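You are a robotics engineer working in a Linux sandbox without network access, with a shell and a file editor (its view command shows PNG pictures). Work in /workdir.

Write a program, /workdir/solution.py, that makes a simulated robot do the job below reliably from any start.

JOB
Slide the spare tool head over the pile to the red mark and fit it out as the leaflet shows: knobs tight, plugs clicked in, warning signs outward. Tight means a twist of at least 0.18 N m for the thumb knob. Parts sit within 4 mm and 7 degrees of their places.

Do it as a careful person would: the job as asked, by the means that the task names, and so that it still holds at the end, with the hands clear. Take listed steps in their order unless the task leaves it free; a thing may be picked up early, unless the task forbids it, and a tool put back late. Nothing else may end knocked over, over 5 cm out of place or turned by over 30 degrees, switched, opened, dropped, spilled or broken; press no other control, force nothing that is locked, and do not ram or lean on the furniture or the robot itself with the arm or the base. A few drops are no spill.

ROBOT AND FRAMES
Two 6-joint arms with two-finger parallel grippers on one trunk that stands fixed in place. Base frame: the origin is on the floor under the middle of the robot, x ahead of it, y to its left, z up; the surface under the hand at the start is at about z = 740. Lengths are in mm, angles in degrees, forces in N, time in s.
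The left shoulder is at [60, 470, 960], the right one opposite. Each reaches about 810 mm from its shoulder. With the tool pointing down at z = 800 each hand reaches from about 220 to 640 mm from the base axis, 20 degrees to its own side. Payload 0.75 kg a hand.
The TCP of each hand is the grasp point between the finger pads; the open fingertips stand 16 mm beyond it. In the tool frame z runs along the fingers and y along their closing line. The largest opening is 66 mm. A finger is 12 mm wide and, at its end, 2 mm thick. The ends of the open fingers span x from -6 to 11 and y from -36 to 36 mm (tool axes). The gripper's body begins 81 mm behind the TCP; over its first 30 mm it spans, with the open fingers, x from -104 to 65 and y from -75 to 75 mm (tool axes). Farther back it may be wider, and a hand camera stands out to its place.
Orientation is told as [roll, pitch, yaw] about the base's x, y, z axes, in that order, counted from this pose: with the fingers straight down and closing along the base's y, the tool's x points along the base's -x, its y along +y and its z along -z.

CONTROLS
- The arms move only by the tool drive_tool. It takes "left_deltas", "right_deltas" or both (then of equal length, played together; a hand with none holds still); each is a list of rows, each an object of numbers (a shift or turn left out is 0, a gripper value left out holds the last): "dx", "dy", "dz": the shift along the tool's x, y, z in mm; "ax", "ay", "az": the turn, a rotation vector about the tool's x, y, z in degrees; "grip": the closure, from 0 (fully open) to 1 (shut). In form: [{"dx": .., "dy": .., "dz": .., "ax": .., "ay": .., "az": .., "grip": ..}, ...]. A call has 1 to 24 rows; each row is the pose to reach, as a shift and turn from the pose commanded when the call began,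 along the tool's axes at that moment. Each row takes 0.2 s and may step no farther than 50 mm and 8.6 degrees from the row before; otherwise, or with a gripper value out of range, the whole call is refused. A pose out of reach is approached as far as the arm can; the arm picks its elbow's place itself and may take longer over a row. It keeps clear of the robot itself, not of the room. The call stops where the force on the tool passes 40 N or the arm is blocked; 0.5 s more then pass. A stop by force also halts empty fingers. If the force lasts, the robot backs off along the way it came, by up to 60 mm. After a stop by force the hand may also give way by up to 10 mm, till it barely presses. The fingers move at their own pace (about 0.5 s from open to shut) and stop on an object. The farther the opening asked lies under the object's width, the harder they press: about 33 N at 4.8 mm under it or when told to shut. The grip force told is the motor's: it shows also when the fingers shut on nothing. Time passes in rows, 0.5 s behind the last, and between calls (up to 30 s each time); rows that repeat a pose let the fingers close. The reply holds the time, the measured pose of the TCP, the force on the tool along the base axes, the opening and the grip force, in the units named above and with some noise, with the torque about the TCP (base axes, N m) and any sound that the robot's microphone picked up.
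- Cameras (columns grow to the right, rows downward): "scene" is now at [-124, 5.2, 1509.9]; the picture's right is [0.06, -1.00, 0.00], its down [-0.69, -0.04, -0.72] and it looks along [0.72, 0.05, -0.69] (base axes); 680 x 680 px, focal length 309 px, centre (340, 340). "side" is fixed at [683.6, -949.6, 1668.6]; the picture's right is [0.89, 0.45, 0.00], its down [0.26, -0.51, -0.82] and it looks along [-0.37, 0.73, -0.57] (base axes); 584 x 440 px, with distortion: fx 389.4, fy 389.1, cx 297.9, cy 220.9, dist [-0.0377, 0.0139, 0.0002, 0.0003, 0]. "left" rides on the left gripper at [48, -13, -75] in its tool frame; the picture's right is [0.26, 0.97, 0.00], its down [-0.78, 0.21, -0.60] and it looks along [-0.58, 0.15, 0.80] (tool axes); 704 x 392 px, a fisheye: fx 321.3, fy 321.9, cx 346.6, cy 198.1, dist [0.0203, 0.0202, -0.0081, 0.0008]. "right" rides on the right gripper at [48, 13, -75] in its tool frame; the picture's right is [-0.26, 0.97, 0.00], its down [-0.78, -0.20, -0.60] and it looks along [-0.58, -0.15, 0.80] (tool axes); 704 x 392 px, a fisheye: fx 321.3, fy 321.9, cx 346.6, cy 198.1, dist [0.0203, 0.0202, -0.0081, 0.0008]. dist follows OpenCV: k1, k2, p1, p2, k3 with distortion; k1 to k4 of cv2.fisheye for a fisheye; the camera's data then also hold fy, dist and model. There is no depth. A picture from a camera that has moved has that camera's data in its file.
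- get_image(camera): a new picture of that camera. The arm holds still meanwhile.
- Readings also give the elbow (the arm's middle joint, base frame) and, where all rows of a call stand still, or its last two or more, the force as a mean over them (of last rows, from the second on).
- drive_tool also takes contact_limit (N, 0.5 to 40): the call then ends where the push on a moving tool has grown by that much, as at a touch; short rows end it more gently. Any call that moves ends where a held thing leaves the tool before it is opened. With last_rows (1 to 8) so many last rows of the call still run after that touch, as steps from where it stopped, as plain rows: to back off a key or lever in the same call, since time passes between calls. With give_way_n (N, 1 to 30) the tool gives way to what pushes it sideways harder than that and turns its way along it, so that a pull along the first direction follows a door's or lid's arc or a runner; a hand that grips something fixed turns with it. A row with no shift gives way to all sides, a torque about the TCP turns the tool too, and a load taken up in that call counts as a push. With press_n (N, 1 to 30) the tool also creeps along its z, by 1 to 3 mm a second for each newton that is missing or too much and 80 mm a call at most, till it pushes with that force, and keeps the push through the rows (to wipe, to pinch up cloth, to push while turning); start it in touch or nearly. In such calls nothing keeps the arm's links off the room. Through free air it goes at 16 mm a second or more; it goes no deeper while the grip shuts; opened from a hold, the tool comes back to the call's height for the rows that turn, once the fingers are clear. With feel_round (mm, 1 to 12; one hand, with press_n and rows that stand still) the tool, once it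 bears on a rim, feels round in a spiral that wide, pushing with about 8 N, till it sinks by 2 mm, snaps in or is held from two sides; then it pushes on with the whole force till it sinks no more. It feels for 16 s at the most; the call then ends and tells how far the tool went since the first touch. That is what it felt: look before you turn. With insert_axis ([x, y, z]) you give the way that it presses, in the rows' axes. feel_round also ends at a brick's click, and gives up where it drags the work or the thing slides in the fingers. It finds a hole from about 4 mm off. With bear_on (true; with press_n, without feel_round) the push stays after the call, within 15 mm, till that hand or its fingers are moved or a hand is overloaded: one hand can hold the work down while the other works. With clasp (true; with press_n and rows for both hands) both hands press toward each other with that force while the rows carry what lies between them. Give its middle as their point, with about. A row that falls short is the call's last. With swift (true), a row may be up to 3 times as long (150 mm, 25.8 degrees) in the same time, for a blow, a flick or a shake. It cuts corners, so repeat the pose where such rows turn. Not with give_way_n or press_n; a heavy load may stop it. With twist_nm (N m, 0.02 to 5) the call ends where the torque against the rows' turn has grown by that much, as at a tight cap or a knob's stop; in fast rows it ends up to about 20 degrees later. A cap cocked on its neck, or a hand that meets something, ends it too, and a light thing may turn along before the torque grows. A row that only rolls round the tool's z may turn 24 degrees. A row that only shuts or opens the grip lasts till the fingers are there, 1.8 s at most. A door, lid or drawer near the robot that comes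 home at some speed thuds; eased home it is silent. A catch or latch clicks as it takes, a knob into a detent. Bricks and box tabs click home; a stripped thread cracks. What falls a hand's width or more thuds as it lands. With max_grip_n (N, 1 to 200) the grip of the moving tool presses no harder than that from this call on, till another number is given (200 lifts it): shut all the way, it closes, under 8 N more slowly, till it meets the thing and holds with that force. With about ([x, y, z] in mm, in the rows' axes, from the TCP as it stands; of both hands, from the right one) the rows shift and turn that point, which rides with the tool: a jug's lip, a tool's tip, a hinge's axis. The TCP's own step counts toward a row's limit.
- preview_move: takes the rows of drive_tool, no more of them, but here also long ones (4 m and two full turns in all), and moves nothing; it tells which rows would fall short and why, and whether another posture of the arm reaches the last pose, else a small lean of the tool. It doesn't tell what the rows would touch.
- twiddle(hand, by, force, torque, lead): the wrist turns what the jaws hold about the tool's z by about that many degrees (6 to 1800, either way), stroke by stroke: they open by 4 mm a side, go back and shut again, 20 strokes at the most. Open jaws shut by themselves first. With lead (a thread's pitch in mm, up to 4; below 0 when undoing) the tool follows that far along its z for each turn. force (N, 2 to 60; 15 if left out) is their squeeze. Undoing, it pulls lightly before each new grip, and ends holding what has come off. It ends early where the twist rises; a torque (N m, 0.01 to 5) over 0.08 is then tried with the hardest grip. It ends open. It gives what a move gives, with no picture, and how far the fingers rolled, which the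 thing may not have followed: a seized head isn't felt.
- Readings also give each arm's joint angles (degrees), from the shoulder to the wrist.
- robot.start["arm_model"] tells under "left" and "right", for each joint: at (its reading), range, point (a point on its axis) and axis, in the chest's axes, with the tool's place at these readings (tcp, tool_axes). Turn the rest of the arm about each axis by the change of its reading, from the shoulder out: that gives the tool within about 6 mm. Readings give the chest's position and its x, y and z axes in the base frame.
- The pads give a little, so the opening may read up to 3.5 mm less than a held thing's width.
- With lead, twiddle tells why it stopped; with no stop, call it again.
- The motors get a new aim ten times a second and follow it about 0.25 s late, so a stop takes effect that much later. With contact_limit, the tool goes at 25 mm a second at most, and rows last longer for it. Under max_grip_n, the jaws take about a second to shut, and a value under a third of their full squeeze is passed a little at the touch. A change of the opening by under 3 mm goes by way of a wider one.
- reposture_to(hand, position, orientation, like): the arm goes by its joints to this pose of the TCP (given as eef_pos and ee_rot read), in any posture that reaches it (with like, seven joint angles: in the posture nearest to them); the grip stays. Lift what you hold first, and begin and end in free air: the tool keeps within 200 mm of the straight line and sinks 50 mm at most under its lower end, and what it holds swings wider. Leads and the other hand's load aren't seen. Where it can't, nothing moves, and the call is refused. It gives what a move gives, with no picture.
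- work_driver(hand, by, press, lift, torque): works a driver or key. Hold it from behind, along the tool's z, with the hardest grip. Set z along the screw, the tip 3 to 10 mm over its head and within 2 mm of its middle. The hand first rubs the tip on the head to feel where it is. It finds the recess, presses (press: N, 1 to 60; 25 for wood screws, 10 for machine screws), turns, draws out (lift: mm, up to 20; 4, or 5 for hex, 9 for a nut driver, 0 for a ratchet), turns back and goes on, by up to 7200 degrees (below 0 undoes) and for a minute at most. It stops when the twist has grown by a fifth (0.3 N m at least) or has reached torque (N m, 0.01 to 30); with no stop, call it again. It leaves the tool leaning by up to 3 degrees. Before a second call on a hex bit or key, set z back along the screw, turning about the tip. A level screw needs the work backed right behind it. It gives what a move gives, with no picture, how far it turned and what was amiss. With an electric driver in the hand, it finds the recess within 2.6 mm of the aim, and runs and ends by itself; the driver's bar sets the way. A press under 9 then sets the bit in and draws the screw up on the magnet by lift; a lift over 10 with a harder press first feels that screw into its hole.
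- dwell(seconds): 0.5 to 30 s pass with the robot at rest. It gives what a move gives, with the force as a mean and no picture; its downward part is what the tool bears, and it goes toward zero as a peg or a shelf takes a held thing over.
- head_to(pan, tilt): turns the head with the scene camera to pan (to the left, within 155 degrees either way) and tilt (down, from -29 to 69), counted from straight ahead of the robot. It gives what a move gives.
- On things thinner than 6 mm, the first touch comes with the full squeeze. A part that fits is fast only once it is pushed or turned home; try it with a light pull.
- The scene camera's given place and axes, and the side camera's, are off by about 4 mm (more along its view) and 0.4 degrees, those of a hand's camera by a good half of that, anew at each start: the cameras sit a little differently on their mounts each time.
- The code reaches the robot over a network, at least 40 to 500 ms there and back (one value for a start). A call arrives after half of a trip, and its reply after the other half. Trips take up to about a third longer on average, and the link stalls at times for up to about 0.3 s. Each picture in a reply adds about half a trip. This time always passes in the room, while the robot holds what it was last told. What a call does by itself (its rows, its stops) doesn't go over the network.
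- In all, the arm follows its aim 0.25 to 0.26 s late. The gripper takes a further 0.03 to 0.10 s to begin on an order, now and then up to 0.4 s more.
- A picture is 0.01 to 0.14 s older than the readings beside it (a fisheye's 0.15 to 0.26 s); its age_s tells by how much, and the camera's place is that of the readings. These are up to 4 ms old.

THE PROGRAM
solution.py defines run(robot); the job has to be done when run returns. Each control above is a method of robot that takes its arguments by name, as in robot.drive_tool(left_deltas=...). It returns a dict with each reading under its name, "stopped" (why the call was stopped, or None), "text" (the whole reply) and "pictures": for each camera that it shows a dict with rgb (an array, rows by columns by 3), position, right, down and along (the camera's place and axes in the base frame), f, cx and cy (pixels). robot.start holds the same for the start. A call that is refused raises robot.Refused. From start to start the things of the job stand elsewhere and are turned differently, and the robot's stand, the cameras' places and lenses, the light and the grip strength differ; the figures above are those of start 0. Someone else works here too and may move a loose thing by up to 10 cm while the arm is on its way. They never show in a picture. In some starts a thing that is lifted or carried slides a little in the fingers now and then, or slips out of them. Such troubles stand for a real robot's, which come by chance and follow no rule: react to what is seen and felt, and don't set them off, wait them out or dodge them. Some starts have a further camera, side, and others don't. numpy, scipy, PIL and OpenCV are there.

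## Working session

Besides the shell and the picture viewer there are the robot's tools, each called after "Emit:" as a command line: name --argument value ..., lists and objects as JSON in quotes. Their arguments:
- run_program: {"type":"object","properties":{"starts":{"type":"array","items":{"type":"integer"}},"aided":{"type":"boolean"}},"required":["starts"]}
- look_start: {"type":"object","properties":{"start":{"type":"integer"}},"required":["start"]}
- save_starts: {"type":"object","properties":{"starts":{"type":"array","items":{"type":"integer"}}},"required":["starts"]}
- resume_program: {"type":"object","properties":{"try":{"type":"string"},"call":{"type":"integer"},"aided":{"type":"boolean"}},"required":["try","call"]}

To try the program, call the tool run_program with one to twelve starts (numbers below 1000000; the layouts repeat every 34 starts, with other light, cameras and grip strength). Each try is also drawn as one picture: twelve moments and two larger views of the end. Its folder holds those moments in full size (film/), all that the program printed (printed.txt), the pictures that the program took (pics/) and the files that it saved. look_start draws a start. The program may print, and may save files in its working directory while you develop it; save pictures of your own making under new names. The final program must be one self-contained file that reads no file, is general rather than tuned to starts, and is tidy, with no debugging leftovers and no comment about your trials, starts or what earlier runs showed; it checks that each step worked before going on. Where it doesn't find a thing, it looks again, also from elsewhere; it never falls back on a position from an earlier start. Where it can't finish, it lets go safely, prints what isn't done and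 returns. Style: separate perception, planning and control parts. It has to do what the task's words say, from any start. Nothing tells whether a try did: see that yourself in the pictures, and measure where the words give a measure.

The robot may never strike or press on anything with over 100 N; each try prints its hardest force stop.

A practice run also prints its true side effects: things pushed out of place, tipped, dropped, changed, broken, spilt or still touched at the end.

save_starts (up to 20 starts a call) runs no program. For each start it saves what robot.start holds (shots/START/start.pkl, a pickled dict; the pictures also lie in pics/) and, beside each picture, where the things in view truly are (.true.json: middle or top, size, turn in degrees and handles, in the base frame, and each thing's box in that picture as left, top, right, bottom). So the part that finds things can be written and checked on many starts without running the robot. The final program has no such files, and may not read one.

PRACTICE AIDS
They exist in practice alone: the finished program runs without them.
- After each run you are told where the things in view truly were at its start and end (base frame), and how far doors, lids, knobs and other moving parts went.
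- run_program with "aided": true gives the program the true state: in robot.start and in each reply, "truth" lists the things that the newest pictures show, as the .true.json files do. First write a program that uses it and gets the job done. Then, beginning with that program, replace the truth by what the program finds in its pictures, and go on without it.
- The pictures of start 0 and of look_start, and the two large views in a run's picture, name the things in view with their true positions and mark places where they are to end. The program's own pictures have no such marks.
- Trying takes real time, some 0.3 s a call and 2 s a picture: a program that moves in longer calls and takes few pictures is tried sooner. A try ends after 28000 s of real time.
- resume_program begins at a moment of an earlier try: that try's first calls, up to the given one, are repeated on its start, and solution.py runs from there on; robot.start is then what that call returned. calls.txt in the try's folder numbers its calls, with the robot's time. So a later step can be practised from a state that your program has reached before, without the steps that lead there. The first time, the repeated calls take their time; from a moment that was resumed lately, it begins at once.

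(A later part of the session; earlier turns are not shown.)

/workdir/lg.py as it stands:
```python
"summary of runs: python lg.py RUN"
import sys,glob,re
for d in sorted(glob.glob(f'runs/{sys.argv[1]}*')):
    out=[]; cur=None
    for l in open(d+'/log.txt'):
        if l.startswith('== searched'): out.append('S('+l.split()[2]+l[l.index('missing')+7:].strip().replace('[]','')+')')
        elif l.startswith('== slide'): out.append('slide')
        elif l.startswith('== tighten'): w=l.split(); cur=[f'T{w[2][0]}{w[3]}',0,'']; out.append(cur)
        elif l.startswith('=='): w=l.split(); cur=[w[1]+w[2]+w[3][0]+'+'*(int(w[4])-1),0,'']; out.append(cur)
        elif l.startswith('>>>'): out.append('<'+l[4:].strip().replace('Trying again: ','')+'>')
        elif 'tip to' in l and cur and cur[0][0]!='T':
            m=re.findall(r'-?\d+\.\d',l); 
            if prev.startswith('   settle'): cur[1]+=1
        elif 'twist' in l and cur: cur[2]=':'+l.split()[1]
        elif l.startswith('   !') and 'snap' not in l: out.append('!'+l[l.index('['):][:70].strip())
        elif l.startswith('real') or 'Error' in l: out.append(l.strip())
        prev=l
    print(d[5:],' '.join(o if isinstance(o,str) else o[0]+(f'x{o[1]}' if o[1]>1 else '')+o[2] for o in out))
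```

Emit:
run_program --starts '[79,38,46,41,34,43]' --aided true

```text
start 79: the program ran to its end; ended at 1254 s after 579 calls; force stops 0; side effects: none; picture: runs/050_start79/film.png
truly, at the start (base frame, mm): lifting sucker middle [434.0, 166.0, 777.0], turned -51.0 degrees; forwarding sucker middle [421.0, 265.0, 777.0], turned 34.0 degrees; sheet separator middle [418.0, 2.0, 774.0], turned -51.0 degrees; rear guide middle [595.0, -240.0, 777.0], turned -90.0 degrees; lifting sucker middle [739.0, 266.0, 777.0], turned 140.0 degrees; forwarding sucker middle [622.0, 498.0, 777.0], turned -127.0 degrees; sheet separator middle [452.0, -328.0, 774.0], turned -72.0 degrees; rear guide middle [595.0, -330.0, 777.0], turned -90.0 degrees; sucker guard middle [665.0, -285.0, 764.0], turned -90.0 degrees; blower nozzle middle [750.0, 507.0, 763.0], turned -124.0 degrees; thumb knob middle [474.0, -189.0, 754.0], turned -96.0 degrees; blower nozzle middle [730.0, 169.0, 763.0], turned 168.0 degrees; thumb knob middle [545.0, -348.0, 754.0], turned -160.0 degrees; vacuum valve middle [587.0, 263.0, 761.0], turned -146.0 degrees; spare tool head middle [589.0, 71.0, 836.0], slid to 0.0 (shut 0.0, open 40.0)
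truly, at the end (base frame, mm): lifting sucker middle [434.0, 166.0, 777.0], turned -51.0 degrees; forwarding sucker middle [421.0, 265.0, 777.0], turned 34.0 degrees; sheet separator middle [418.0, 2.0, 774.0], turned -51.0 degrees; rear guide middle [595.0, -240.0, 777.0], turned -90.0 degrees; lifting sucker middle [438.0, 79.0, 777.0], turned -150.0 degrees; forwarding sucker middle [622.0, 498.0, 777.0], turned -127.0 degrees; sheet separator middle [452.0, -328.0, 774.0], turned -72.0 degrees; rear guide middle [595.0, -330.0, 777.0], turned -90.0 degrees; sucker guard middle [554.0, 30.0, 864.0], turned -90.0 degrees; blower nozzle middle [439.0, -77.0, 763.0], turned 165.0 degrees; thumb knob middle [474.0, -189.0, 754.0], turned -96.0 degrees; blower nozzle middle [532.0, 52.0, 839.0], turned 127.0 degrees; thumb knob middle [545.0, -348.0, 754.0], turned -160.0 degrees; vacuum valve middle [587.0, 263.0, 761.0], turned -146.0 degrees
truly, parts that move: spare tool head slides from 0 (shut) to 40 (open) mm: 0 at the start, 0 to 40.4 on the way, 40.1 at the end
Trying again: the blower nozzle slipped out of the left hand.
Not done: 2 x sheet separator not fitted; 2 x thumb knob not fitted; 2 x lifting sucker not fitted; 2 x forwarding sucker not fitted; 1 x vacuum valve not fitted; 1 x blower nozzle not fitted; 2 x rear guide not fitted.

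start 38: the program ran to its end; ended at 720 s after 359 calls; force stops 0; side effects: none; picture: runs/050_start38/film.png
truly, at the start (base frame, mm): lifting sucker middle [325.0, 169.0, 777.0], turned 121.0 degrees; forwarding sucker middle [659.0, 39.0, 777.0], turned 74.0 degrees; sheet separator middle [423.0, -468.0, 774.0], turned 170.0 degrees; rear guide middle [545.0, -340.0, 777.0], turned -90.0 degrees; lifting sucker middle [366.0, 326.0, 777.0], turned 28.0 degrees; forwarding sucker middle [670.0, 149.0, 777.0], turned -146.0 degrees; sheet separator middle [450.0, -266.0, 774.0], turned -22.0 degrees; rear guide middle [545.0, -430.0, 777.0], turned -90.0 degrees; sucker guard middle [615.0, -385.0, 764.0], turned -90.0 degrees; blower nozzle middle [376.0, 122.0, 763.0], turned 40.0 degrees; thumb knob middle [516.0, -578.0, 754.0], turned -115.0 degrees; blower nozzle middle [401.0, 161.0, 763.0], turned 145.0 degrees; thumb knob middle [379.0, -306.0, 754.0], turned 89.0 degrees; vacuum valve middle [450.0, 179.0, 761.0], turned 6.0 degrees; spare tool head middle [539.0, -29.0, 836.0], slid to 0.0 (shut 0.0, open 40.0)
truly, at the end (base frame, mm): lifting sucker middle [325.0, 169.0, 777.0], turned 121.0 degrees; forwarding sucker middle [533.0, 3.0, 829.0], turned 29.0 degrees; sheet separator middle [423.0, -468.0, 774.0], turned 170.0 degrees; rear guide middle [545.0, -340.0, 777.0], turned -90.0 degrees; lifting sucker middle [366.0, 326.0, 777.0], turned 28.0 degrees; forwarding sucker middle [362.0, -157.0, 777.0], turned -167.0 degrees; sheet separator middle [450.0, -266.0, 774.0], turned -22.0 degrees; rear guide middle [545.0, -430.0, 777.0], turned -90.0 degrees; sucker guard middle [504.0, -70.0, 864.0],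 turned -90.0 degrees; blower nozzle middle [376.0, 122.0, 763.0], turned 40.0 degrees; thumb knob middle [516.0, -578.0, 754.0], turned -115.0 degrees; blower nozzle middle [401.0, 161.0, 763.0], turned 145.0 degrees; thumb knob middle [379.0, -306.0, 754.0], turned 89.0 degrees; vacuum valve middle [450.0, 179.0, 761.0], turned 6.0 degrees
truly, parts that move: spare tool head slides from 0 (shut) to 40 (open) mm: 0 at the start, 0 to 40.2 on the way, 40 at the end
Not done: 2 x sheet separator not fitted; 2 x thumb knob not fitted; 2 x lifting sucker not fitted; 1 x vacuum valve not fitted; 2 x blower nozzle not fitted; 2 x rear guide not fitted.

start 46: the program ran to its end; ended at 870 s after 453 calls; force stops 2, the hardest at 40 N; side effects: none; picture: runs/050_start46/film.png
truly, at the start (base frame, mm): lifting sucker middle [407.0, 382.0, 777.0], turned 27.0 degrees; forwarding sucker middle [713.0, 109.0, 777.0], turned 45.0 degrees; sheet separator middle [657.0, -468.0, 774.0], turned -137.0 degrees; rear guide middle [595.0, -240.0, 777.0], turned -90.0 degrees; lifting sucker middle [532.0, 486.0, 777.0], turned -18.0 degrees; forwarding sucker middle [387.0, -25.0, 777.0], turned -13.0 degrees; sheet separator middle [413.0, -278.0, 774.0], turned -61.0 degrees; rear guide middle [595.0, -330.0, 777.0], turned -90.0 degrees; sucker guard middle [665.0, -285.0, 764.0], turned -90.0 degrees; blower nozzle middle [450.0, 524.0, 763.0], turned -61.0 degrees; thumb knob middle [449.0, -440.0, 754.0], turned 36.0 degrees; blower nozzle middle [421.0, 298.0, 763.0], turned -128.0 degrees; thumb knob middle [430.0, -110.0, 754.0], turned -173.0 degrees; vacuum valve middle [740.0, 262.0, 761.0], turned -15.0 degrees; spare tool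 head middle [589.0, 71.0, 836.0], slid to 0.0 (shut 0.0, open 40.0)
truly, at the end (base frame, mm): lifting sucker middle [407.0, 382.0, 777.0], turned 27.0 degrees; forwarding sucker middle [582.0, 104.0, 829.0], turned 104.0 degrees; sheet separator middle [657.0, -468.0, 774.0], turned -137.0 degrees; rear guide middle [595.0, -240.0, 777.0], turned -90.0 degrees; lifting sucker middle [532.0, 486.0, 777.0], turned -18.0 degrees; forwarding sucker middle [387.0, -25.0, 777.0], turned -13.0 degrees; sheet separator middle [413.0, -278.0, 774.0], turned -61.0 degrees; rear guide middle [595.0, -330.0, 777.0], turned -90.0 degrees; sucker guard middle [554.0, 29.0, 864.0], turned -90.0 degrees; blower nozzle middle [450.0, 524.0, 763.0], turned -61.0 degrees; thumb knob middle [449.0, -440.0, 754.0], turned 36.0 degrees; blower nozzle middle [421.0, 298.0, 763.0], turned -128.0 degrees; thumb knob middle [430.0, -110.0, 754.0], turned -173.0 degrees; vacuum valve middle [438.0, 121.0, 761.0], turned 75.0 degrees
truly, parts that move: spare tool head slides from 0 (shut) to 40 (open) mm: 0 at the start, 0 to 40.4 on the way, 40 at the end
Trying again: the right hand was stopped.
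Trying again: the sucker guard is not where it was.
Trying again: the forwarding sucker slipped out of the left hand.
Not done: 2 x sheet separator not fitted; 2 x thumb knob not fitted; 2 x lifting sucker not fitted; 1 x vacuum valve not fitted; 2 x blower nozzle not fitted; 2 x rear guide not fitted.

start 41: the program ran to its end; ended at 669 s after 327 calls; force stops 0; side effects: none; picture: runs/050_start41/film.png
truly, at the start (base frame, mm): lifting sucker middle [489.0, 215.0, 777.0], turned -39.0 degrees; forwarding sucker middle [696.0, 164.0, 777.0], turned 0.0 degrees; sheet separator middle [680.0, -130.0, 774.0], turned 73.0 degrees; rear guide middle [545.0, -290.0, 777.0], turned -90.0 degrees; lifting sucker middle [655.0, 328.0, 777.0], turned -130.0 degrees; forwarding sucker middle [388.0, 65.0, 777.0], turned 170.0 degrees; sheet separator middle [477.0, -479.0, 774.0], turned 169.0 degrees; rear guide middle [545.0, -380.0, 777.0], turned -90.0 degrees; sucker guard middle [615.0, -335.0, 764.0], turned -90.0 degrees; blower nozzle middle [663.0, 425.0, 763.0], turned -41.0 degrees; thumb knob middle [699.0, -195.0, 754.0], turned 16.0 degrees; blower nozzle middle [441.0, 96.0, 763.0], turned 53.0 degrees; thumb knob middle [471.0, -272.0, 754.0], turned 70.0 degrees; vacuum valve middle [390.0, 378.0, 761.0], turned -33.0 degrees; spare tool head middle [539.0, 21.0, 836.0], slid to 0.0 (shut 0.0, open 40.0)
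truly, at the end (base frame, mm): lifting sucker middle [489.0, 215.0, 777.0], turned -39.0 degrees; forwarding sucker middle [696.0, 164.0, 777.0], turned 0.0 degrees; sheet separator middle [465.0, -106.0, 809.0], turned -91.0 degrees; rear guide middle [548.0, -290.0, 777.0], turned -90.0 degrees; lifting sucker middle [655.0, 328.0, 777.0], turned -130.0 degrees; forwarding sucker middle [388.0, 65.0, 777.0], turned 170.0 degrees; sheet separator middle [477.0, -479.0, 774.0], turned 169.0 degrees; rear guide middle [545.0, -380.0, 777.0], turned -90.0 degrees; sucker guard middle [505.0, -19.0, 864.0], turned -90.0 degrees; blower nozzle middle [663.0, 425.0, 763.0], turned -41.0 degrees; thumb knob middle [386.0, -321.0, 754.0], turned 147.0 degrees; blower nozzle middle [441.0, 96.0, 763.0], turned 53.0 degrees; thumb knob middle [471.0, -272.0, 754.0], turned 70.0 degrees; vacuum valve middle [390.0, 378.0, 761.0], turned -33.0 degrees
truly, parts that move: spare tool head slides from 0 (shut) to 40 (open) mm: 0 at the start, 0 to 40.3 on the way, 40 at the end
Not done: 2 x thumb knob not fitted; 2 x lifting sucker not fitted; 2 x forwarding sucker not fitted; 1 x vacuum valve not fitted; 2 x blower nozzle not fitted; 2 x rear guide not fitted.

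start 34: the program ran to its end; ended at 942 s after 496 calls; force stops 0; side effects: none; picture: runs/050_start34/film.png
truly, at the start (base frame, mm): lifting sucker middle [757.0, 316.0, 777.0], turned -130.0 degrees; forwarding sucker middle [457.0, 593.0, 777.0], turned -115.0 degrees; sheet separator middle [640.0, -42.0, 774.0], turned 159.0 degrees; rear guide middle [495.0, -190.0, 777.0], turned -90.0 degrees; lifting sucker middle [618.0, 409.0, 777.0], turned 89.0 degrees; forwarding sucker middle [429.0, 327.0, 777.0], turned -104.0 degrees; sheet separator middle [332.0, -364.0, 774.0], turned 14.0 degrees; rear guide middle [495.0, -280.0, 777.0], turned -90.0 degrees; sucker guard middle [565.0, -235.0, 764.0], turned -90.0 degrees; blower nozzle middle [340.0, 171.0, 763.0], turned -76.0 degrees; thumb knob middle [672.0, -200.0, 754.0], turned -36.0 degrees; blower nozzle middle [648.0, 225.0, 763.0], turned 153.0 degrees; thumb knob middle [322.0, -118.0, 754.0], turned 168.0 degrees; vacuum valve middle [353.0, 83.0, 761.0], turned 22.0 degrees; spare tool head middle [489.0, 121.0, 836.0], slid to 0.0 (shut 0.0, open 40.0)
truly, at the end (base frame, mm): lifting sucker middle [757.0, 316.0, 777.0], turned -130.0 degrees; forwarding sucker middle [457.0, 593.0, 777.0], turned -115.0 degrees; sheet separator middle [415.0, -7.0, 809.0], turned -90.0 degrees; rear guide middle [495.0, -190.0, 777.0], turned -90.0 degrees; lifting sucker middle [618.0, 409.0, 777.0], turned 89.0 degrees; forwarding sucker middle [429.0, 327.0, 777.0], turned -104.0 degrees; sheet separator middle [332.0, -364.0, 774.0], turned 14.0 degrees; rear guide middle [495.0, -280.0, 777.0], turned -90.0 degrees; sucker guard middle [453.0, 80.0, 864.0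], turned -90.0 degrees; blower nozzle middle [340.0, 171.0, 763.0], turned -76.0 degrees; thumb knob middle [672.0, -200.0, 754.0], turned -36.0 degrees; blower nozzle middle [648.0, 225.0, 763.0], turned 153.0 degrees; thumb knob middle [322.0, -118.0, 754.0], turned 168.0 degrees; vacuum valve middle [300.0, 143.0, 761.0], turned 61.0 degrees
truly, parts that move: spare tool head slides from 0 (shut) to 40 (open) mm: 0 at the start, 0 to 45.6 on the way, 40.2 at the end
Trying again: the sheet separator slipped out of the right hand.
Trying again: the sheet separator was missed by the fingers.
Trying again: the sheet separator was missed by the fingers.
Trying again: the sheet separator was missed by the fingers.
Not done: 2 x thumb knob not fitted; 2 x lifting sucker not fitted; 2 x forwarding sucker not fitted; 1 x vacuum valve not fitted; 2 x blower nozzle not fitted; 2 x rear guide not fitted.

start 43: the program ran to its end; ended at 318 s after 240 calls; force stops 0; side effects: none; picture: runs/050_start43/film.png
truly, at the start (base frame, mm): lifting sucker middle [349.0, 322.0, 777.0], turned 156.0 degrees; forwarding sucker middle [351.0, 36.0, 777.0], turned -10.0 degrees; sheet separator middle [377.0, -347.0, 774.0], turned 110.0 degrees; rear guide middle [495.0, -290.0, 777.0], turned -90.0 degrees; lifting sucker middle [459.0, 225.0, 777.0], turned -121.0 degrees; forwarding sucker middle [468.0, 472.0, 777.0], turned -27.0 degrees; sheet separator middle [641.0, -362.0, 774.0], turned -11.0 degrees; rear guide middle [495.0, -380.0, 777.0], turned -90.0 degrees; sucker guard middle [565.0, -335.0, 764.0], turned -90.0 degrees; blower nozzle middle [353.0, 117.0, 763.0], turned -175.0 degrees; thumb knob middle [340.0, -139.0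, 754.0], turned 97.0 degrees; blower nozzle middle [552.0, 235.0, 763.0], turned -48.0 degrees; thumb knob middle [327.0, -402.0, 754.0], turned -8.0 degrees; vacuum valve middle [294.0, 272.0, 761.0], turned 112.0 degrees; spare tool head middle [489.0, 21.0, 836.0], slid to 0.0 (shut 0.0, open 40.0)
truly, at the end (base frame, mm): lifting sucker middle [349.0, 322.0, 777.0], turned 156.0 degrees; forwarding sucker middle [351.0, 36.0, 777.0], turned -10.0 degrees; sheet separator middle [415.0, -106.0, 809.0], turned -90.0 degrees; rear guide middle [495.0, -290.0, 777.0], turned -90.0 degrees; lifting sucker middle [459.0, 225.0, 777.0], turned -121.0 degrees; forwarding sucker middle [468.0, 472.0, 777.0], turned -27.0 degrees; sheet separator middle [415.0, 66.0, 809.0], turned -90.0 degrees; rear guide middle [495.0, -380.0, 777.0], turned -90.0 degrees; sucker guard middle [455.0, -19.0, 864.0], turned -90.0 degrees; blower nozzle middle [353.0, 117.0, 763.0], turned -175.0 degrees; thumb knob middle [340.0, -139.0, 754.0], turned 97.0 degrees; blower nozzle middle [552.0, 235.0, 763.0], turned -48.0 degrees; thumb knob middle [327.0, -402.0, 754.0], turned -8.0 degrees; vacuum valve middle [294.0, 272.0, 761.0], turned 112.0 degrees
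truly, parts that move: spare tool head slides from 0 (shut) to 40 (open) mm: 0 at the start, 0 to 40.7 on the way, 39.9 at the end
Not done: 2 x thumb knob not fitted; 2 x lifting sucker not fitted; 2 x forwarding sucker not fitted; 1 x vacuum valve not fitted; 2 x blower nozzle not fitted; 2 x rear guide not fitted.
```

```bash
cd /workdir; python lg.py 050 | cut -c1-700; for s in 79 38 46 41 34 43; do echo "# $s"; grep -A1 "tip to \[.*8.9\]" runs/050_start$s/log.txt | grep -c . ; grep "^== sg 0\|tip to \[.* 8.9\]\|witness\|toes" runs/050_start$s/log.txt | awk '/tip to/{print; getline a; getline b; print a; print b} /^==/{print}' | cut -c1-150; done | head -150
```

```text
050_start34 S(26) slide sgFr sweep0r sgFl sgFr S(3) ss0r !['stopped in row 5 (right hand): the held thing left the tool; the com <the sheet separator slipped out of the right hand.> S(3) ss0r+ ss0l ss0r ss0l <the sheet separator was missed by the fingers.> S(18) ss0l ss0r ss0l <the sheet separator was missed by the fingers.> S(3) slide ss0r ss0l ss0r !['stopped in row 1 (right hand): the held thing left the tool; the com <the sheet separator was missed by the fingers.> S(3) ss0r+ ss0r square0r sg0r sg0l sg0r sg0r sg0r <Not done: 2 x thumb knob not fitted; 2 x lifting sucker not fitted; 2 x forwarding sucker not fitted; 1 x vacuum valve not fitted; 2 x blower nozzle not fitted; 2 x rear guide
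050_start38 S(26) slide fsFl sgFl sgFr sweep0l sgFr sgFl S(6) fs1l sg0l sg0r sg0l sg0l sg0l <Not done: 2 x sheet separator not fitted; 2 x thumb knob not fitted; 2 x lifting sucker not fitted; 1 x vacuum valve not fitted; 2 x blower nozzle not fitted; 2 x rear guide not fitted.> real time 782 robot 719.4 MB 321 cpu 164
050_start41 S(26) slide tkFr sgFr sweep0r sgFl sgFr S(3) ss0r+ ss0r sg0r sg0l sg0r sg0r sg0r <Not done: 2 x thumb knob not fitted; 2 x lifting sucker not fitted; 2 x forwarding sucker not fitted; 1 x vacuum valve not fitted; 2 x blower nozzle not fitted; 2 x rear guide not fitted.> real time 705 robot 669.2 MB 412 cpu 120
050_start43 S(26) slide ss0r ss1rx3 sg0r sg0r sg0r sg0r <Not done: 2 x thumb knob not fitted; 2 x lifting sucker not fitted; 2 x forwarding sucker not fitted; 1 x vacuum valve not fitted; 2 x blower nozzle not fitted; 2 x rear guide not fitted.> real time 313 robot 317.5 MB 322 cpu 37
050_start46 S(26) slide vvFl sgFl sgFr !['stopped in row 4 (right hand): the force on the tool passed its limi <the right hand was stopped.> sgFl sgFr <the sucker guard is not where it was.> S(3) sgFl sgFr sweep0l !['stopped in row 11 (left hand): the force on the tool passed its limi sgFl sgFr sgFl S(6) fs1l !['stopped in row 5 (left hand): the held thing left the tool; the comm <the forwarding sucker slipped out of the left hand.> S(6) fs1l sg0r sg0lx2 sg0r sg0r sg0r <Not done: 2 x sheet separator not fitted; 2 x thumb knob not fitted; 2 x lifting sucker not fitted; 1 x vacuum valve not fitted; 2 x blower nozzle not fitted; 2 x rear guide not fitted.> real time 979 robot 869.7 MB 321 cpu 2
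050_start79 S(26) slide bnFl lsFl sgFl sgFr sweep0l sgFr sgFl S(3) bn1l+ bn1l <the blower nozzle slipped out of the left hand.> S(21['bn']) S(21['bn']) S(21['bn']) sg0l sg0r sg0l sg0l sg0lx2 <Not done: 2 x sheet separator not fitted; 2 x thumb knob not fitted; 2 x lifting sucker not fitted; 2 x forwarding sucker not fitted; 1 x vacuum valve not fitted; 1 x blower nozzle not fitted; 2 x rear guide not fitted.> real time 1242 robot 1253.6 MB 318 cpu 314
# 79
14
== sg 0 left 1 g 109 50/-9 50/-90 cost 19.0 t 1099.6
== sg 0 right 1 g 204 0/45 40/-51 cost 19.0 t 1099.6
   tip to [0.0 0.0 8.9] [1.2 -0.3 11.5] [6.1, -3.0, 4.1]
   [159] witness [0.2 0.0 0.4 -0.0 0.2 0.0] 0.78 153 cam 0.74 w 66.0
   [160] held [-0.0 0.1 0.0 0.3 0.0 -0.1] 0.68 112 cam 0.63 w 3.0 toes [0.7 -0.5 11.0 0.7 -0.5 10.7]
== sg 0 left 1 g 109 again 50/-90 cost 0 t 1181.8
   tip to [0.0 0.0 8.9] [-0.2 0.7 8.8] [11.7, -6.0, 0.2]
   [167] witness [0.7 0.0 0.4 -0.0 0.1 0.0] 0.75 151 cam 0.75 w 66.0
   [168] held [-0.0 0.0 -0.0 -0.2 -0.0 0.1] 0.58 111 cam 0.63 w 3.0 toes [0.2 0.4 7.9 -0.2 0.4 7.9]
== sg 0 left 1 g 109 again 50/-90 cost 0 t 1195.2
   tip to [0.0 0.0 8.9] [-0.0 0.1 8.8] [6.6, -3.9, 1.8]
   [173] witness [1.8 0.0 1.1 -0.0 0.1 0.0] 0.75 146 cam 0.74 w 66.0
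   [174] held [0.0 -0.3 0.0 -0.5 -0.0 0.5] 0.5 111 cam 0.63 w 3.0 toes [0.7 0.1 6.9 0.2 0.1 6.8]
== sg 0 left 1 g 109 again 50/-90 cost 0 t 1207.0
   tip to [0.0 0.0 8.9] [0.4 -1.4 12.9] [13.5, -4.2, 1.5]
   [181] witness [-0.6 0.0 -0.3 -0.0 -0.2 -0.0] 0.76 155 cam 0.75 w 66.0
   [182] held [0.0 -0.1 0.0 0.3 0.0 0.0] 0.74 111 cam 0.64 w 3.0 toes [0.4 -1.7 13.9 0.1 -1.7 13.4]
   tip to [-0.1 0.8 8.9] [0.5 0.5 11.4] [7.7, -3.4, 2.4]
   [185] witness [1.7 0.0 1.4 0.0 0.2 -0.0] 0.76 150 cam 0.74 w 66.0
   [186] held [-0.0 0.1 -0.0 -0.3 -0.0 0.2] 0.51 113 cam 0.63 w 3.0 toes [1.1 0.4 9.5 0.6 0.4 9.0]
# 38
11
== sg 0 left 1 g 109 50/-9 50/-90 cost 20.2 t 570.4
== sg 0 right 1 g 198 1/45 40/-51 cost 20.2 t 570.4
   tip to [0.0 0.0 8.9] [-0.7 1.0 7.4] [9.9, -7.4, 3.0]
   [91] witness [0.2 0.0 0.3 0.0 -0.0 0.0] 0.81 152 cam 0.75 w 65.9
   [92] held [0.0 0.2 0.0 -0.0 0.0 -0.4] 0.46 114 cam 0.69 w 2.9 toes [-0.6 0.8 7.8 -0.2 0.8 5.9]
== sg 0 left 1 g 109 again 50/-90 cost 0 t 650.4
   tip to [0.0 0.0 8.9] [-0.8 1.0 5.5] [12.0, -9.1, 1.5]
   [97] witness [1.2 0.0 0.7 -0.0 0.0 -0.0] 0.8 149 cam 0.74 w 65.9
   [98] held [0.0 -0.1 -0.0 0.1 -0.0 0.2] 0.54 107 cam 0.69 w 2.9 toes [-1.1 1.0 3.6 -0.4 1.0 4.2]
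== sg 0 left 1 g 109 again 50/-90 cost 0 t 665.2
   tip to [0.0 0.0 8.9] [-0.4 0.4 8.6] [10.0, -7.0, 1.9]
   [103] witness [0.8 0.0 0.4 0.0 -0.3 0.0] 0.76 153 cam 0.75 w 65.9
   [104] held [-0.0 0.1 0.0 0.4 0.0 -0.5] 0.51 111 cam 0.68 w 2.9 toes [-0.7 0.3 7.8 -0.5 0.3 7.5]
== sg 0 left 1 g 109 again 50/-90 cost 0 t 679.7
   tip to [0.0 0.0 8.9] [-0.7 0.4 8.1] [12.0, -7.6, 2.0]
   [109] witness [0.5 0.0 0.4 0.0 -0.2 0.0] 0.78 151 cam 0.75 w 65.9
   [110] held [0.0 0.0 0.0 -0.1 0.0 -0.2] 0.51 109 cam 0.68 w 2.9 toes [-0.5 0.1 7.5 -0.6 0.1 7.5]
# 46
14
== sg 0 right 1 g 26 52/8 60/90 cost 20.3 t 728.7
== sg 0 left 1 g 186 2/0 40/57 cost 20.3 t 728.7
   tip to [0.0 0.0 8.9] [0.7 2.4 13.0] [5.0, 2.6, 5.1]
   [110] witness [0.5 -0.0 0.3 0.0 -0.2 -0.0] 0.82 154 cam 0.76 w 66.0
   [111] held [-0.0 -0.0 0.0 0.1 -0.0 0.1] 0.58 121 cam 0.73 w 3.0 toes [0.9 2.1 12.3 0.7 2.1 14.3]
   tip to [-0.4 -1.1 8.9] [0.1 -0.7 8.0] [9.9, 5.4, 3.0]
   [116] witness [1.3 0.0 0.6 0.0 -0.2 -0.0] 0.82 147 cam 0.75 w 66.0
   [117] held [-0.0 -0.0 -0.0 0.5 -0.0 0.0] 0.54 112 cam 0.74 w 3.0 toes [0.5 -0.9 5.4 0.1 -0.9 6.9]
== sg 0 right 1 g 26 again 60/90 cost 0 t 812.4
   tip to [0.0 0.0 8.9] [-0.0 0.7 9.0] [10.4, 5.5, 2.3]
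   [122] witness [1.2 -0.0 0.3 0.0 -0.0 -0.0] 0.84 151 cam 0.75 w 66.0
   [123] held [0.0 0.1 0.0 0.4 -0.0 -0.3] 0.52 114 cam 0.73 w 3.0 toes [0.9 0.6 8.5 0.2 0.6 9.0]
== sg 0 right 1 g 26 again 60/90 cost 0 t 823.6
   tip to [0.0 0.0 8.9] [0.1 0.8 7.9] [11.3, 5.2, 2.6]
   [128] witness [0.9 -0.0 0.5 -0.0 0.0 0.0] 0.85 148 cam 0.74 w 66.0
   [129] held [-0.0 -0.0 0.0 0.1 -0.0 -0.1] 0.58 110 cam 0.75 w 3.0 toes [0.7 0.7 6.5 -0.3 0.7 6.9]
== sg 0 right 1 g 26 again 60/90 cost 0 t 835.0
   tip to [0.0 0.0 8.9] [-0.2 -0.3 6.3] [12.6, 6.7, 0.1]
   [134] witness [3.2 0.0 0.9 -0.0 0.1 0.0] 0.8 147 cam 0.75 w 66.0
   [135] held [-0.0 -0.0 0.0 0.7 -0.0 -0.2] 0.45 112 cam 0.74 w 3.0 toes [0.6 -0.6 4.5 0.3 -0.6 4.6]
# 41
11
== sg 0 right 1 g 10 38/-13 40/90 cost 17.1 t 495.6
== sg 0 left 1 g 192 1/-45 57/9 cost 17.1 t 495.6
   tip to [0.0 0.0 8.9] [-0.2 0.1 9.0] [0.9, -1.6, 4.0]
   [77] witness [0.1 -0.0 0.3 -0.0 0.1 -0.0] 0.83 148 cam 0.72 w 66.0
   [78] held [0.0 -0.1 -0.0 -0.1 -0.0 0.1] 0.58 131 cam 0.78 w 2.8 toes [0.1 0.4 8.3 0.5 0.4 9.6]
== sg 0 right 1 g 10 again 40/90 cost 0 t 590.6
   tip to [0.0 0.0 8.9] [-0.1 -0.6 8.4] [12.9, 7.4, -0.4]
   [83] witness [0.4 -0.0 0.4 0.0 -0.2 -0.0] 0.82 149 cam 0.71 w 66.0
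   [84] held [0.0 -0.2 -0.0 0.1 0.0 0.2] 0.54 130 cam 0.77 w 2.8 toes [-0.1 -0.4 7.7 0.5 -0.4 8.0]
== sg 0 right 1 g 10 again 40/90 cost 0 t 607.7
   tip to [0.0 0.0 8.9] [-0.8 -0.4 7.5] [8.5, 5.3, 0.8]
   [91] witness [-0.0 -0.0 0.2 0.0 0.0 0.0] 0.78 145 cam 0.72 w 66.0
   [92] held [0.0 -0.1 -0.0 -0.1 -0.0 0.0] 0.59 129 cam 0.76 w 2.8 toes [-0.6 -0.1 6.7 -0.3 -0.1 7.5]
== sg 0 right 1 g 10 again 40/90 cost 0 t 627.4
   tip to [0.0 0.0 8.9] [-0.2 -0.8 7.1] [0.4, 0.1, 3.8]
   [99] witness [0.0 -0.0 0.4 -0.0 0.0 0.0] 0.84 146 cam 0.71 w 66.0
   [100] held [0.0 -0.1 -0.0 -0.1 -0.0 0.1] 0.57 130 cam 0.75 w 2.8 toes [-0.2 -0.4 6.7 0.4 -0.4 7.0]
# 34
14
== sg 0 right 1 g 24 38/-13 40/90 cost 18.1 t 814.5
== sg 0 left 1 g 186 0/-45 57/9 cost 18.1 t 814.5
   tip to [0.0 0.0 8.9] [-1.1 -0.1 8.5] [3.5, 2.1, 4.4]
   [114] witness [0.6 0.0 0.4 -0.0 -0.2 -0.0] 0.85 152 cam 0.75 w 66.0
   [115] held [0.0 -0.4 0.0 0.3 0.0 0.8] 0.6 120 cam 0.73 w 3.6 toes [-0.8 0.2 8.3 -0.3 0.2 8.5]
== sg 0 right 1 g 24 again 40/90 cost 0 t 887.1
   tip to [0.0 0.0 8.9] [0.3 0.9 10.8] [8.7, 7.0, 3.1]
   [122] witness [0.5 -0.0 0.6 0.0 0.2 -0.0] 0.86 154 cam 0.74 w 66.0
   [123] held [0.0 -0.3 -0.0 -0.2 -0.0 0.4] 0.61 122 cam 0.76 w 3.6 toes [0.5 1.0 9.9 -0.1 1.0 11.4]
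   tip to [0.0 0.0 8.9] [0.1 0.2 9.5] [8.6, 7.8, 1.7]
   [124] witness [-0.0 -0.0 -0.2 0.0 0.0 -0.0] 0.87 154 cam 0.76 w 66.0
   [125] held [0.0 0.1 0.0 0.0 0.0 -0.1] 0.61 120 cam 0.74 w 3.6 toes [0.4 0.3 8.5 -0.5 0.3 10.1]
== sg 0 right 1 g 24 again 40/90 cost 0 t 898.1
   tip to [0.0 0.0 8.9] [-0.0 0.4 9.3] [7.7, 7.5, 3.0]
   [130] witness [0.6 -0.0 0.5 0.0 0.1 -0.0] 0.87 154 cam 0.75 w 66.0
   [131] held [0.0 0.2 0.0 0.4 -0.0 -0.3] 0.58 120 cam 0.74 w 3.6 toes [0.0 1.0 9.0 -0.5 0.9 10.3]
== sg 0 right 1 g 24 again 40/90 cost 0 t 907.0
   tip to [0.0 0.0 8.9] [0.3 0.8 9.6] [10.2, 8.4, 2.4]
   [138] witness [-0.2 -0.0 0.1 0.0 -0.1 -0.0] 0.86 154 cam 0.75 w 66.0
   [139] held [-0.0 -0.0 -0.0 0.3 -0.0 -0.1] 0.7 120 cam 0.73 w 3.6 toes [-0.5 1.0 8.8 -0.6 1.0 10.3]
# 43
14
== sg 0 right 1 g 8 20/90 20/90 cost 1.5 t 223.2
   tip to [0.0 0.0 8.9] [-0.6 -0.1 7.9] [13.6, 13.1, 1.8]
   [52] witness [0.0 0.0 0.3 -0.0 0.2 -0.0] 0.78 158 cam 0.79 w 65.8
   [53] held [0.0 -0.0 -0.0 -0.0 0.0 -0.0] 0.65 111 cam 0.84 w 2.9 toes [0.1 -0.6 7.8 0.0 -0.6 7.9]
== sg 0 right 1 g 8 again 20/90 cost 0 t 263.1
   tip to [0.0 0.0 8.9] [0.0 0.8 9.3] [10.2, 9.3, 3.5]
   [58] witness [0.4 0.0 1.0 -0.0 0.2 -0.0] 0.82 158 cam 0.78 w 65.8
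   [59] held [0.0 -0.2 -0.0 -0.0 -0.0 0.3] 0.65 112 cam 0.84 w 2.9 toes [0.4 0.9 8.9 0.6 0.9 8.9]
== sg 0 right 1 g 8 again 20/90 cost 0 t 273.4
   tip to [0.0 0.0 8.9] [-0.1 0.8 9.6] [13.7, 11.9, 2.6]
   [66] witness [0.5 0.0 1.2 -0.0 0.2 -0.0] 0.81 160 cam 0.79 w 65.8
   [67] held [0.0 -0.2 -0.0 0.2 -0.0 0.3] 0.66 111 cam 0.83 w 2.9 toes [0.2 0.6 8.0 0.9 0.6 9.2]
== sg 0 right 1 g 8 again 20/90 cost 0 t 286.0
   tip to [0.0 0.0 8.9] [0.4 1.4 13.6] [12.9, 10.2, 9.8]
   [72] witness [0.3 0.0 0.8 -0.0 0.2 -0.0] 0.83 160 cam 0.8 w 65.8
   [73] held [0.0 -0.1 -0.0 -0.4 -0.0 0.2] 0.67 115 cam 0.83 w 2.9 toes [0.4 1.1 13.0 1.0 1.1 13.0]
   tip to [0.0 0.0 8.9] [-0.2 0.4 9.6] [6.6, 6.5, 4.8]
   [74] witness [-0.0 0.0 -0.0 0.0 -0.1 0.0] 0.82 158 cam 0.79 w 65.8
   [75] held [0.0 -0.0 -0.0 0.1 0.0 -0.0] 0.71 114 cam 0.83 w 2.9 toes [0.4 0.7 9.7 0.9 0.7 9.9]
```

```bash
cd /workdir; awk '/^== bn 1/{f=1} /^== sg 0/{f=0} f' runs/050_start79/log.txt | cut -c1-200 | head -70; echo; awk '/^== sg F/{f=1} /^== sg 0/{f=0} f' runs/050_start46/log.txt | grep -v "sweep \[" | cut -c1-260 | head -100
```

```text
== bn 1 left 2 g 38 22/28 23/42 cost 22.0 t 513.4
   [71] pre [-0.6 1.1 0.7 0.0 -0.2 -1.8] 0.74 105 cam None
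   [72] pre [0.5 -0.5 1.0 -0.2 0.7 0.6] 0.68 107 cam None
   squeeze 5 15.5
   grip left 14.7 23.2 [-24.6, 0.1, 1.6]
   [73] held [0.1 -0.3 1.4 1.2 1.4 1.6] 0.87 85 cam None w 14.7
   [74] held [0.3 -0.1 4.6 -0.4 -15.8 -2.2] 0.42 84 cam None w 14.7
   [75] held [0.2 -0.3 1.4 -0.1 1.5 -2.9] 0.87 85 cam None w 14.7
   [76] held [-0.1 0.1 0.7 -0.4 -0.5 -0.2] 0.67 84 cam None w 14.6
== bn 1 left 1 g 33 32/31 60/10 cost 8.6 t 550.1
   TRUTH blower nozzle [-186.  248.    4.] 90
   [77] pre [2.1 -2.3 -1.1 -0.3 0.9 -0.5] 0.76 101 cam None
   [78] pre [0.3 0.2 0.0 0.4 -0.5 0.2] 0.7 102 cam None
   squeeze 5 15.2
   grip left 14.6 21.8 [-21.1, 8.0, 21.0]
   [79] held [-0.0 -0.2 -2.1 -2.0 -0.1 3.7] 0.84 80 cam None w 14.7
   [80] held [-0.1 -0.1 0.5 0.1 0.2 0.3] 0.8 84 cam 0.77 w 14.7
   settle [0.0 0.0 26.7] [0.2 -0.3 0.2]
   settle [0.0 0.0 26.7] [0.7 0.4 0.1]
   tip to [0.0 0.0 18.7] [-1.0 0.1 17.3] [3.1, -3.8, 4.8]
   [81] held [0.1 -0.0 -0.4 0.3 -0.0 -0.4] 0.74 64 cam 0.74 w 14.6
   tip to [-1.2 -0.5 2.0] [1.1 -0.5 9.8] [-1.5, -3.0, 10.8]
   tip to [-1.2 -0.5 0.0] [1.4 -1.7 9.4] [-0.7, -0.2, 13.0]
   press -6.0 [-0.4, -1.1, 7.9] [-72.1 -20.3 126.4]
   ! left 587.0 ['heard: snap', 'stopped in row 3 (left hand): the held thing left the tool; the commanded pose is now the measured one']
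>>> Trying again: the blower nozzle slipped out of the left hand.
   TRUTH blower nozzle [-71. -17.  95.] 1
   TRUTH pack of circlips [ 347. -549.   17.] 0
== searched 21 102 760.7 rg[5 -310 0] rg[5 -400 0] sg[-159 -250 2]L vv[-3 194 0] fs[-169 196 0] fs[33 429 0] ls[-156 96 0] ls[-153 9 0] tk[-116 -259 0] tk[-46 -418 0] ss[-158 -57 0] ss[-120 -393 0] mi
== searched 21 123 924.0 rg[5 -310 0] rg[5 -400 0] sg[-159 -250 2]L vv[-3 194 0] fs[-169 196 0] fs[33 429 0] ls[-156 96 0] ls[-153 9 0] tk[-116 -259 0] tk[-46 -418 0] ss[-158 -57 0] ss[-120 -393 0] mi
== searched 21 144 1099.6 rg[5 -310 0] rg[5 -400 0] sg[-159 -250 2]L vv[-3 194 0] fs[-169 196 0] fs[33 429 0] ls[-156 96 0] ls[-153 9 0] tk[-116 -259 0] tk[-46 -418 0] ss[-158 -57 0] ss[-120 -393 0] m

== sg F left 1 g 143 45/45 45/1 cost 48.4 t 218.4
== sg F right 1 g 9 32/84 40/76 cost 48.4 t 218.4
   TRUTH vacuum valve [-158.   55.   19.] 0
   [31] pre [0.1 0.1 0.0 0.0 0.0 -0.1] 0.86 108 cam (0.69, 65)
   [32] pre [-0.1 0.7 0.0 0.0 0.0 0.4] 0.79 133 cam None
   squeeze 5 6.6
   squeeze 8 6.3
   squeeze 12 5.9
   squeeze 18 5.9
   grip right 5.3 32.0 [28.6, 2.3, -10.9]
   ! right 272.5 ['stopped in row 4 (right hand): the force on the tool passed its limit at 40 N (the readings are from after the stop); the commanded pose is now the measured one']
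>>> Trying again: the right hand was stopped.
== sg F left 1 g 142 47/43 45/1 cost 46.6 t 276.4
== sg F right 1 g 10 40/88 33/67 cost 46.6 t 276.4
   [33] pre [0.0 1.3 0.0 0.0 0.0 0.3] 0.28 134 cam (0.69, 99)
>>> Trying again: the sucker guard is not where it was.
== searched 3 36 321.3 rg[5 -310 0] rg[5 -400 0] bn[-140 454 0] bn[-169 228 0] vv[-152 52 0] fs[124 38 0] ls[-58 417 0] ls[-184 313 0] tk[-142 -510 0] tk[-160 -180 0] ss[-161 -339 0] ss[78 -551 0] sg[76 -355 0] missing []
== sg F left 1 g 143 45/45 45/1 cost 48.4 t 321.3
== sg F right 1 g 9 32/84 40/76 cost 48.4 t 321.3
   [37] pre [-0.0 0.1 0.0 0.0 0.0 -0.3] 0.9 112 cam None
   [38] pre [-0.4 0.1 0.0 0.0 0.0 -0.0] 0.83 138 cam None
   squeeze 5 7.3
   squeeze 8 5.9
   squeeze 12 5.9
   squeeze 18 5.9
   grip right 5.6 32.3 [11.1, -0.4, -6.9]
   [39] held [-1.5 0.3 1.7 -0.4 -3.7 -0.2] 0.79 128 cam 0.7 w 3.0
   [40] held [0.2 -0.1 0.6 -0.1 0.7 -0.4] 0.18 142 cam 0.7 w 3.0
   [41] held [5.2 0.2 12.0 -0.1 13.7 -1.0] 0.23 146 cam 0.7 w 3.0
   [42] held [-0.4 -0.1 1.4 0.1 1.1 -0.1] 0.61 127 cam 0.78 w 3.0
   [43] offered [-1.4 -4.7 -2.4 -0.9 0.3 -0.8] 0.91 81
   [44] offered [0.9 0.1 0.9 0.1 -0.4 0.2] 0.88 86
   [45] offered [-0.9 1.2 -0.1 0.1 0.4 -0.1] 0.87 83
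   squeeze 5 3.6
   grip left 3.6 6.9 [5.2, -3.3, -0.3]
   [46] held [-1.0 -0.1 -1.1 -0.1 -0.7 0.1] 0.86 88 cam 0.73 w 3.6
== sweep 0 left 1 t 398.4
   TRUTH red ink can [350. 499.  38.] 0
   [47] held [-1.0 0.4 2.9 0.2 2.2 -0.2] 0.78 85 cam None w 3.6
   [48] held [-0.6 0.2 1.3 0.1 0.3 -0.1] 0.82 82 cam None w 3.6
   TRUTH forwarding sucker [126.  91.  11.] 84
   TRUTH forwarding sucker [133. 128.  11.] 84
   TRUTH forwarding sucker [135. 151.  11.] 84
   TRUTH forwarding sucker [136. 189.  10.] 84
   ! left 446.7 ['stopped in row 11 (left hand): the force on the tool passed its limit at 40 N (the readings are from after the stop); the commanded pose is now the measured one']
   TRUTH forwarding sucker [136. 202.  10.] 84
   TRUTH forwarding sucker [132. 216.  10.] 84
   TRUTH forwarding sucker [131. 229.  15.] 104
   TRUTH forwarding sucker [127. 270.  15.] 104
   TRUTH forwarding sucker [127. 304.  14.] 104
   TRUTH forwarding sucker [123. 335.  14.] 104
   TRUTH forwarding sucker [123. 368.  14.] 104
   TRUTH forwarding sucker [123. 398.  13.] 104
   TRUTH forwarding sucker [123. 432.  13.] 104
   TRUTH forwarding sucker [122. 438.   9.] 86
   [65] held [4.1 -0.1 2.6 -0.4 -1.1 -0.1] 0.85 78 cam None w 3.0
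== sg F left 1 g 192 54/5 0/-0 cost 20.4 t 491.0
== sg F right 1 g 49 30/84 43/-1 cost 20.4 t 491.0
== sg F left 1 g 143 held 41/61 cost 20.4 t 491.0
   [66] held [1.5 -0.1 -0.2 0.0 2.4 -0.2] 0.82 76 cam 0.78 w 3.0
   [67] offered [1.3 2.2 4.0 2.0 -0.6 0.3] 0.68 212
   [68] offered [0.3 0.2 0.3 0.3 -0.1 0.1] 0.67 213
   [69] offered [-0.3 -0.6 -0.2 -0.1 0.0 0.0] 0.65 213
   squeeze 5 3.3
   grip right 3.3 12.1 [-4.1, -7.1, -0.1]
   [70] held [-1.5 0.1 1.5 0.0 0.6 -0.0] 0.76 90 cam 0.79 w 3.3
   [71] held [0.1 -0.2 1.0 -0.1 -0.6 0.4] 0.81 88 cam 0.76 w 3.3
   [72] offered [-1.3 -2.9 0.7 -0.3 0.2 -1.3] 0.97 103
   [73] offered [0.0 -0.1 0.2 -0.2 -0.1 0.2] 0.95 111
   [74] offered [-0.4 0.2 0.3 -0.2 -0.1 -0.0] 0.96 111
   squeeze 5 47.5
   grip left 46.9 29.8 [3.2, -0.9, -0.4]
   [75] held [0.2 -0.1 -0.5 0.9 0.1 -0.8] 0.86 100 cam 0.77 w 46.9
   [76] held [0.1 -0.0 -0.1 -0.4 0.6 -0.1] 0.88 100 cam 0.82 w 46.9
   TRUTH sucker guard [-182.  171.   -1.] 90
== searched 6 82 602.1 rg[5 -310 0] rg[5 -400 0] bn[-140 454 0] bn[-169 228 0] vv[-152 52 0] ls[-58 417 0] ls[-184 313 0] tk[-142 -510 0] tk[-160 -180 0] ss[-161 -339 0] ss[78 -551 0] sg[-175 192 4]L fs[133 396 12]L missing []
== fs 1 left 1 g 33 43/73 60/-90 cost 6.4 t 602.1
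   [83] pre [-0.4 -0.2 -1.6 0.1 -0.0 -0.1] 0.58 180 cam None
   [84] pre [-0.0 -0.2 -0.3 0.5 0.0 -0.0] 0.66 152 cam None
   squeeze 5 22.1
   grip left 21.4 30.1 [-8.4, -1.1, 5.5]
   ! left 627.9 ['stopped in row 5 (left hand): the held thing left the tool; the commanded pose is now the measured one']
>>> Trying again: the forwarding sucker slipped out of the left hand.
   TRUTH forwarding sucker [170. 444.   9.] 84
== searched 6 90 676.3 rg[5 -310 0] rg[5 -400 0] bn[-140 454 0] bn[-169 228 0] vv[-152 52 0] ls[-58 417 0] ls[-184 313 0] tk[-142 -510 0] tk[-160 -180 0] ss[-161 -339 0] ss[78 -551 0] sg[-175 192 4]L fs[174 401 13]L missing []
== fs 1 left 1 g 56 48/76 80/-90 cost 12.0 t 676.3
   [91] pre [0.8 0.7 -1.9 0.5 -0.0 0.0] 0.65 152 cam None
   [92] pre [0.1 -1.0 0.0 0.6 -0.1 0.5] 0.68 144 cam None
   squeeze 5 22.4
   grip left 21.8 29.8 [12.0, 3.0, 0.1]
   [93] held [0.2 -0.2 -1.1 0.5 -1.1 -1.5] 0.71 128 cam None w 21.8
   [94] held [0.0 0.0 0.1 0.0 0.4 -0.0] 0.66 123 cam 0.78 w 21.4
   settle [0.0 0.0 49.8] [0.3 -1.7 1.3]
   settle [0.0 0.0 49.8] [-1.0 -0.0 -1.5]
   tip to [0.0 0.0 41.8] [-0.9 0.6 37.1] [-18.5, 6.0, 4.0]
   [95] held [0.0 0.0 0.0 -0.0 0.1 0.1] 0.67 123 cam 0.76 w 21.4
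   tip to [-0.9 0.3 21.6] [-1.2 0.7 18.7] [-18.2, 7.0, 3.8]
   tip to [-0.9 0.3 3.7] [-1.6 0.9 1.9] [-18.7, 6.3, 5.6]
   tip to [-0.9 0.3 0.0] [-1.9 0.8 0.2] [-17.3, 5.3, 5.9]
   TRUTH forwarding sucker [-13.  39.  86.] 0
```

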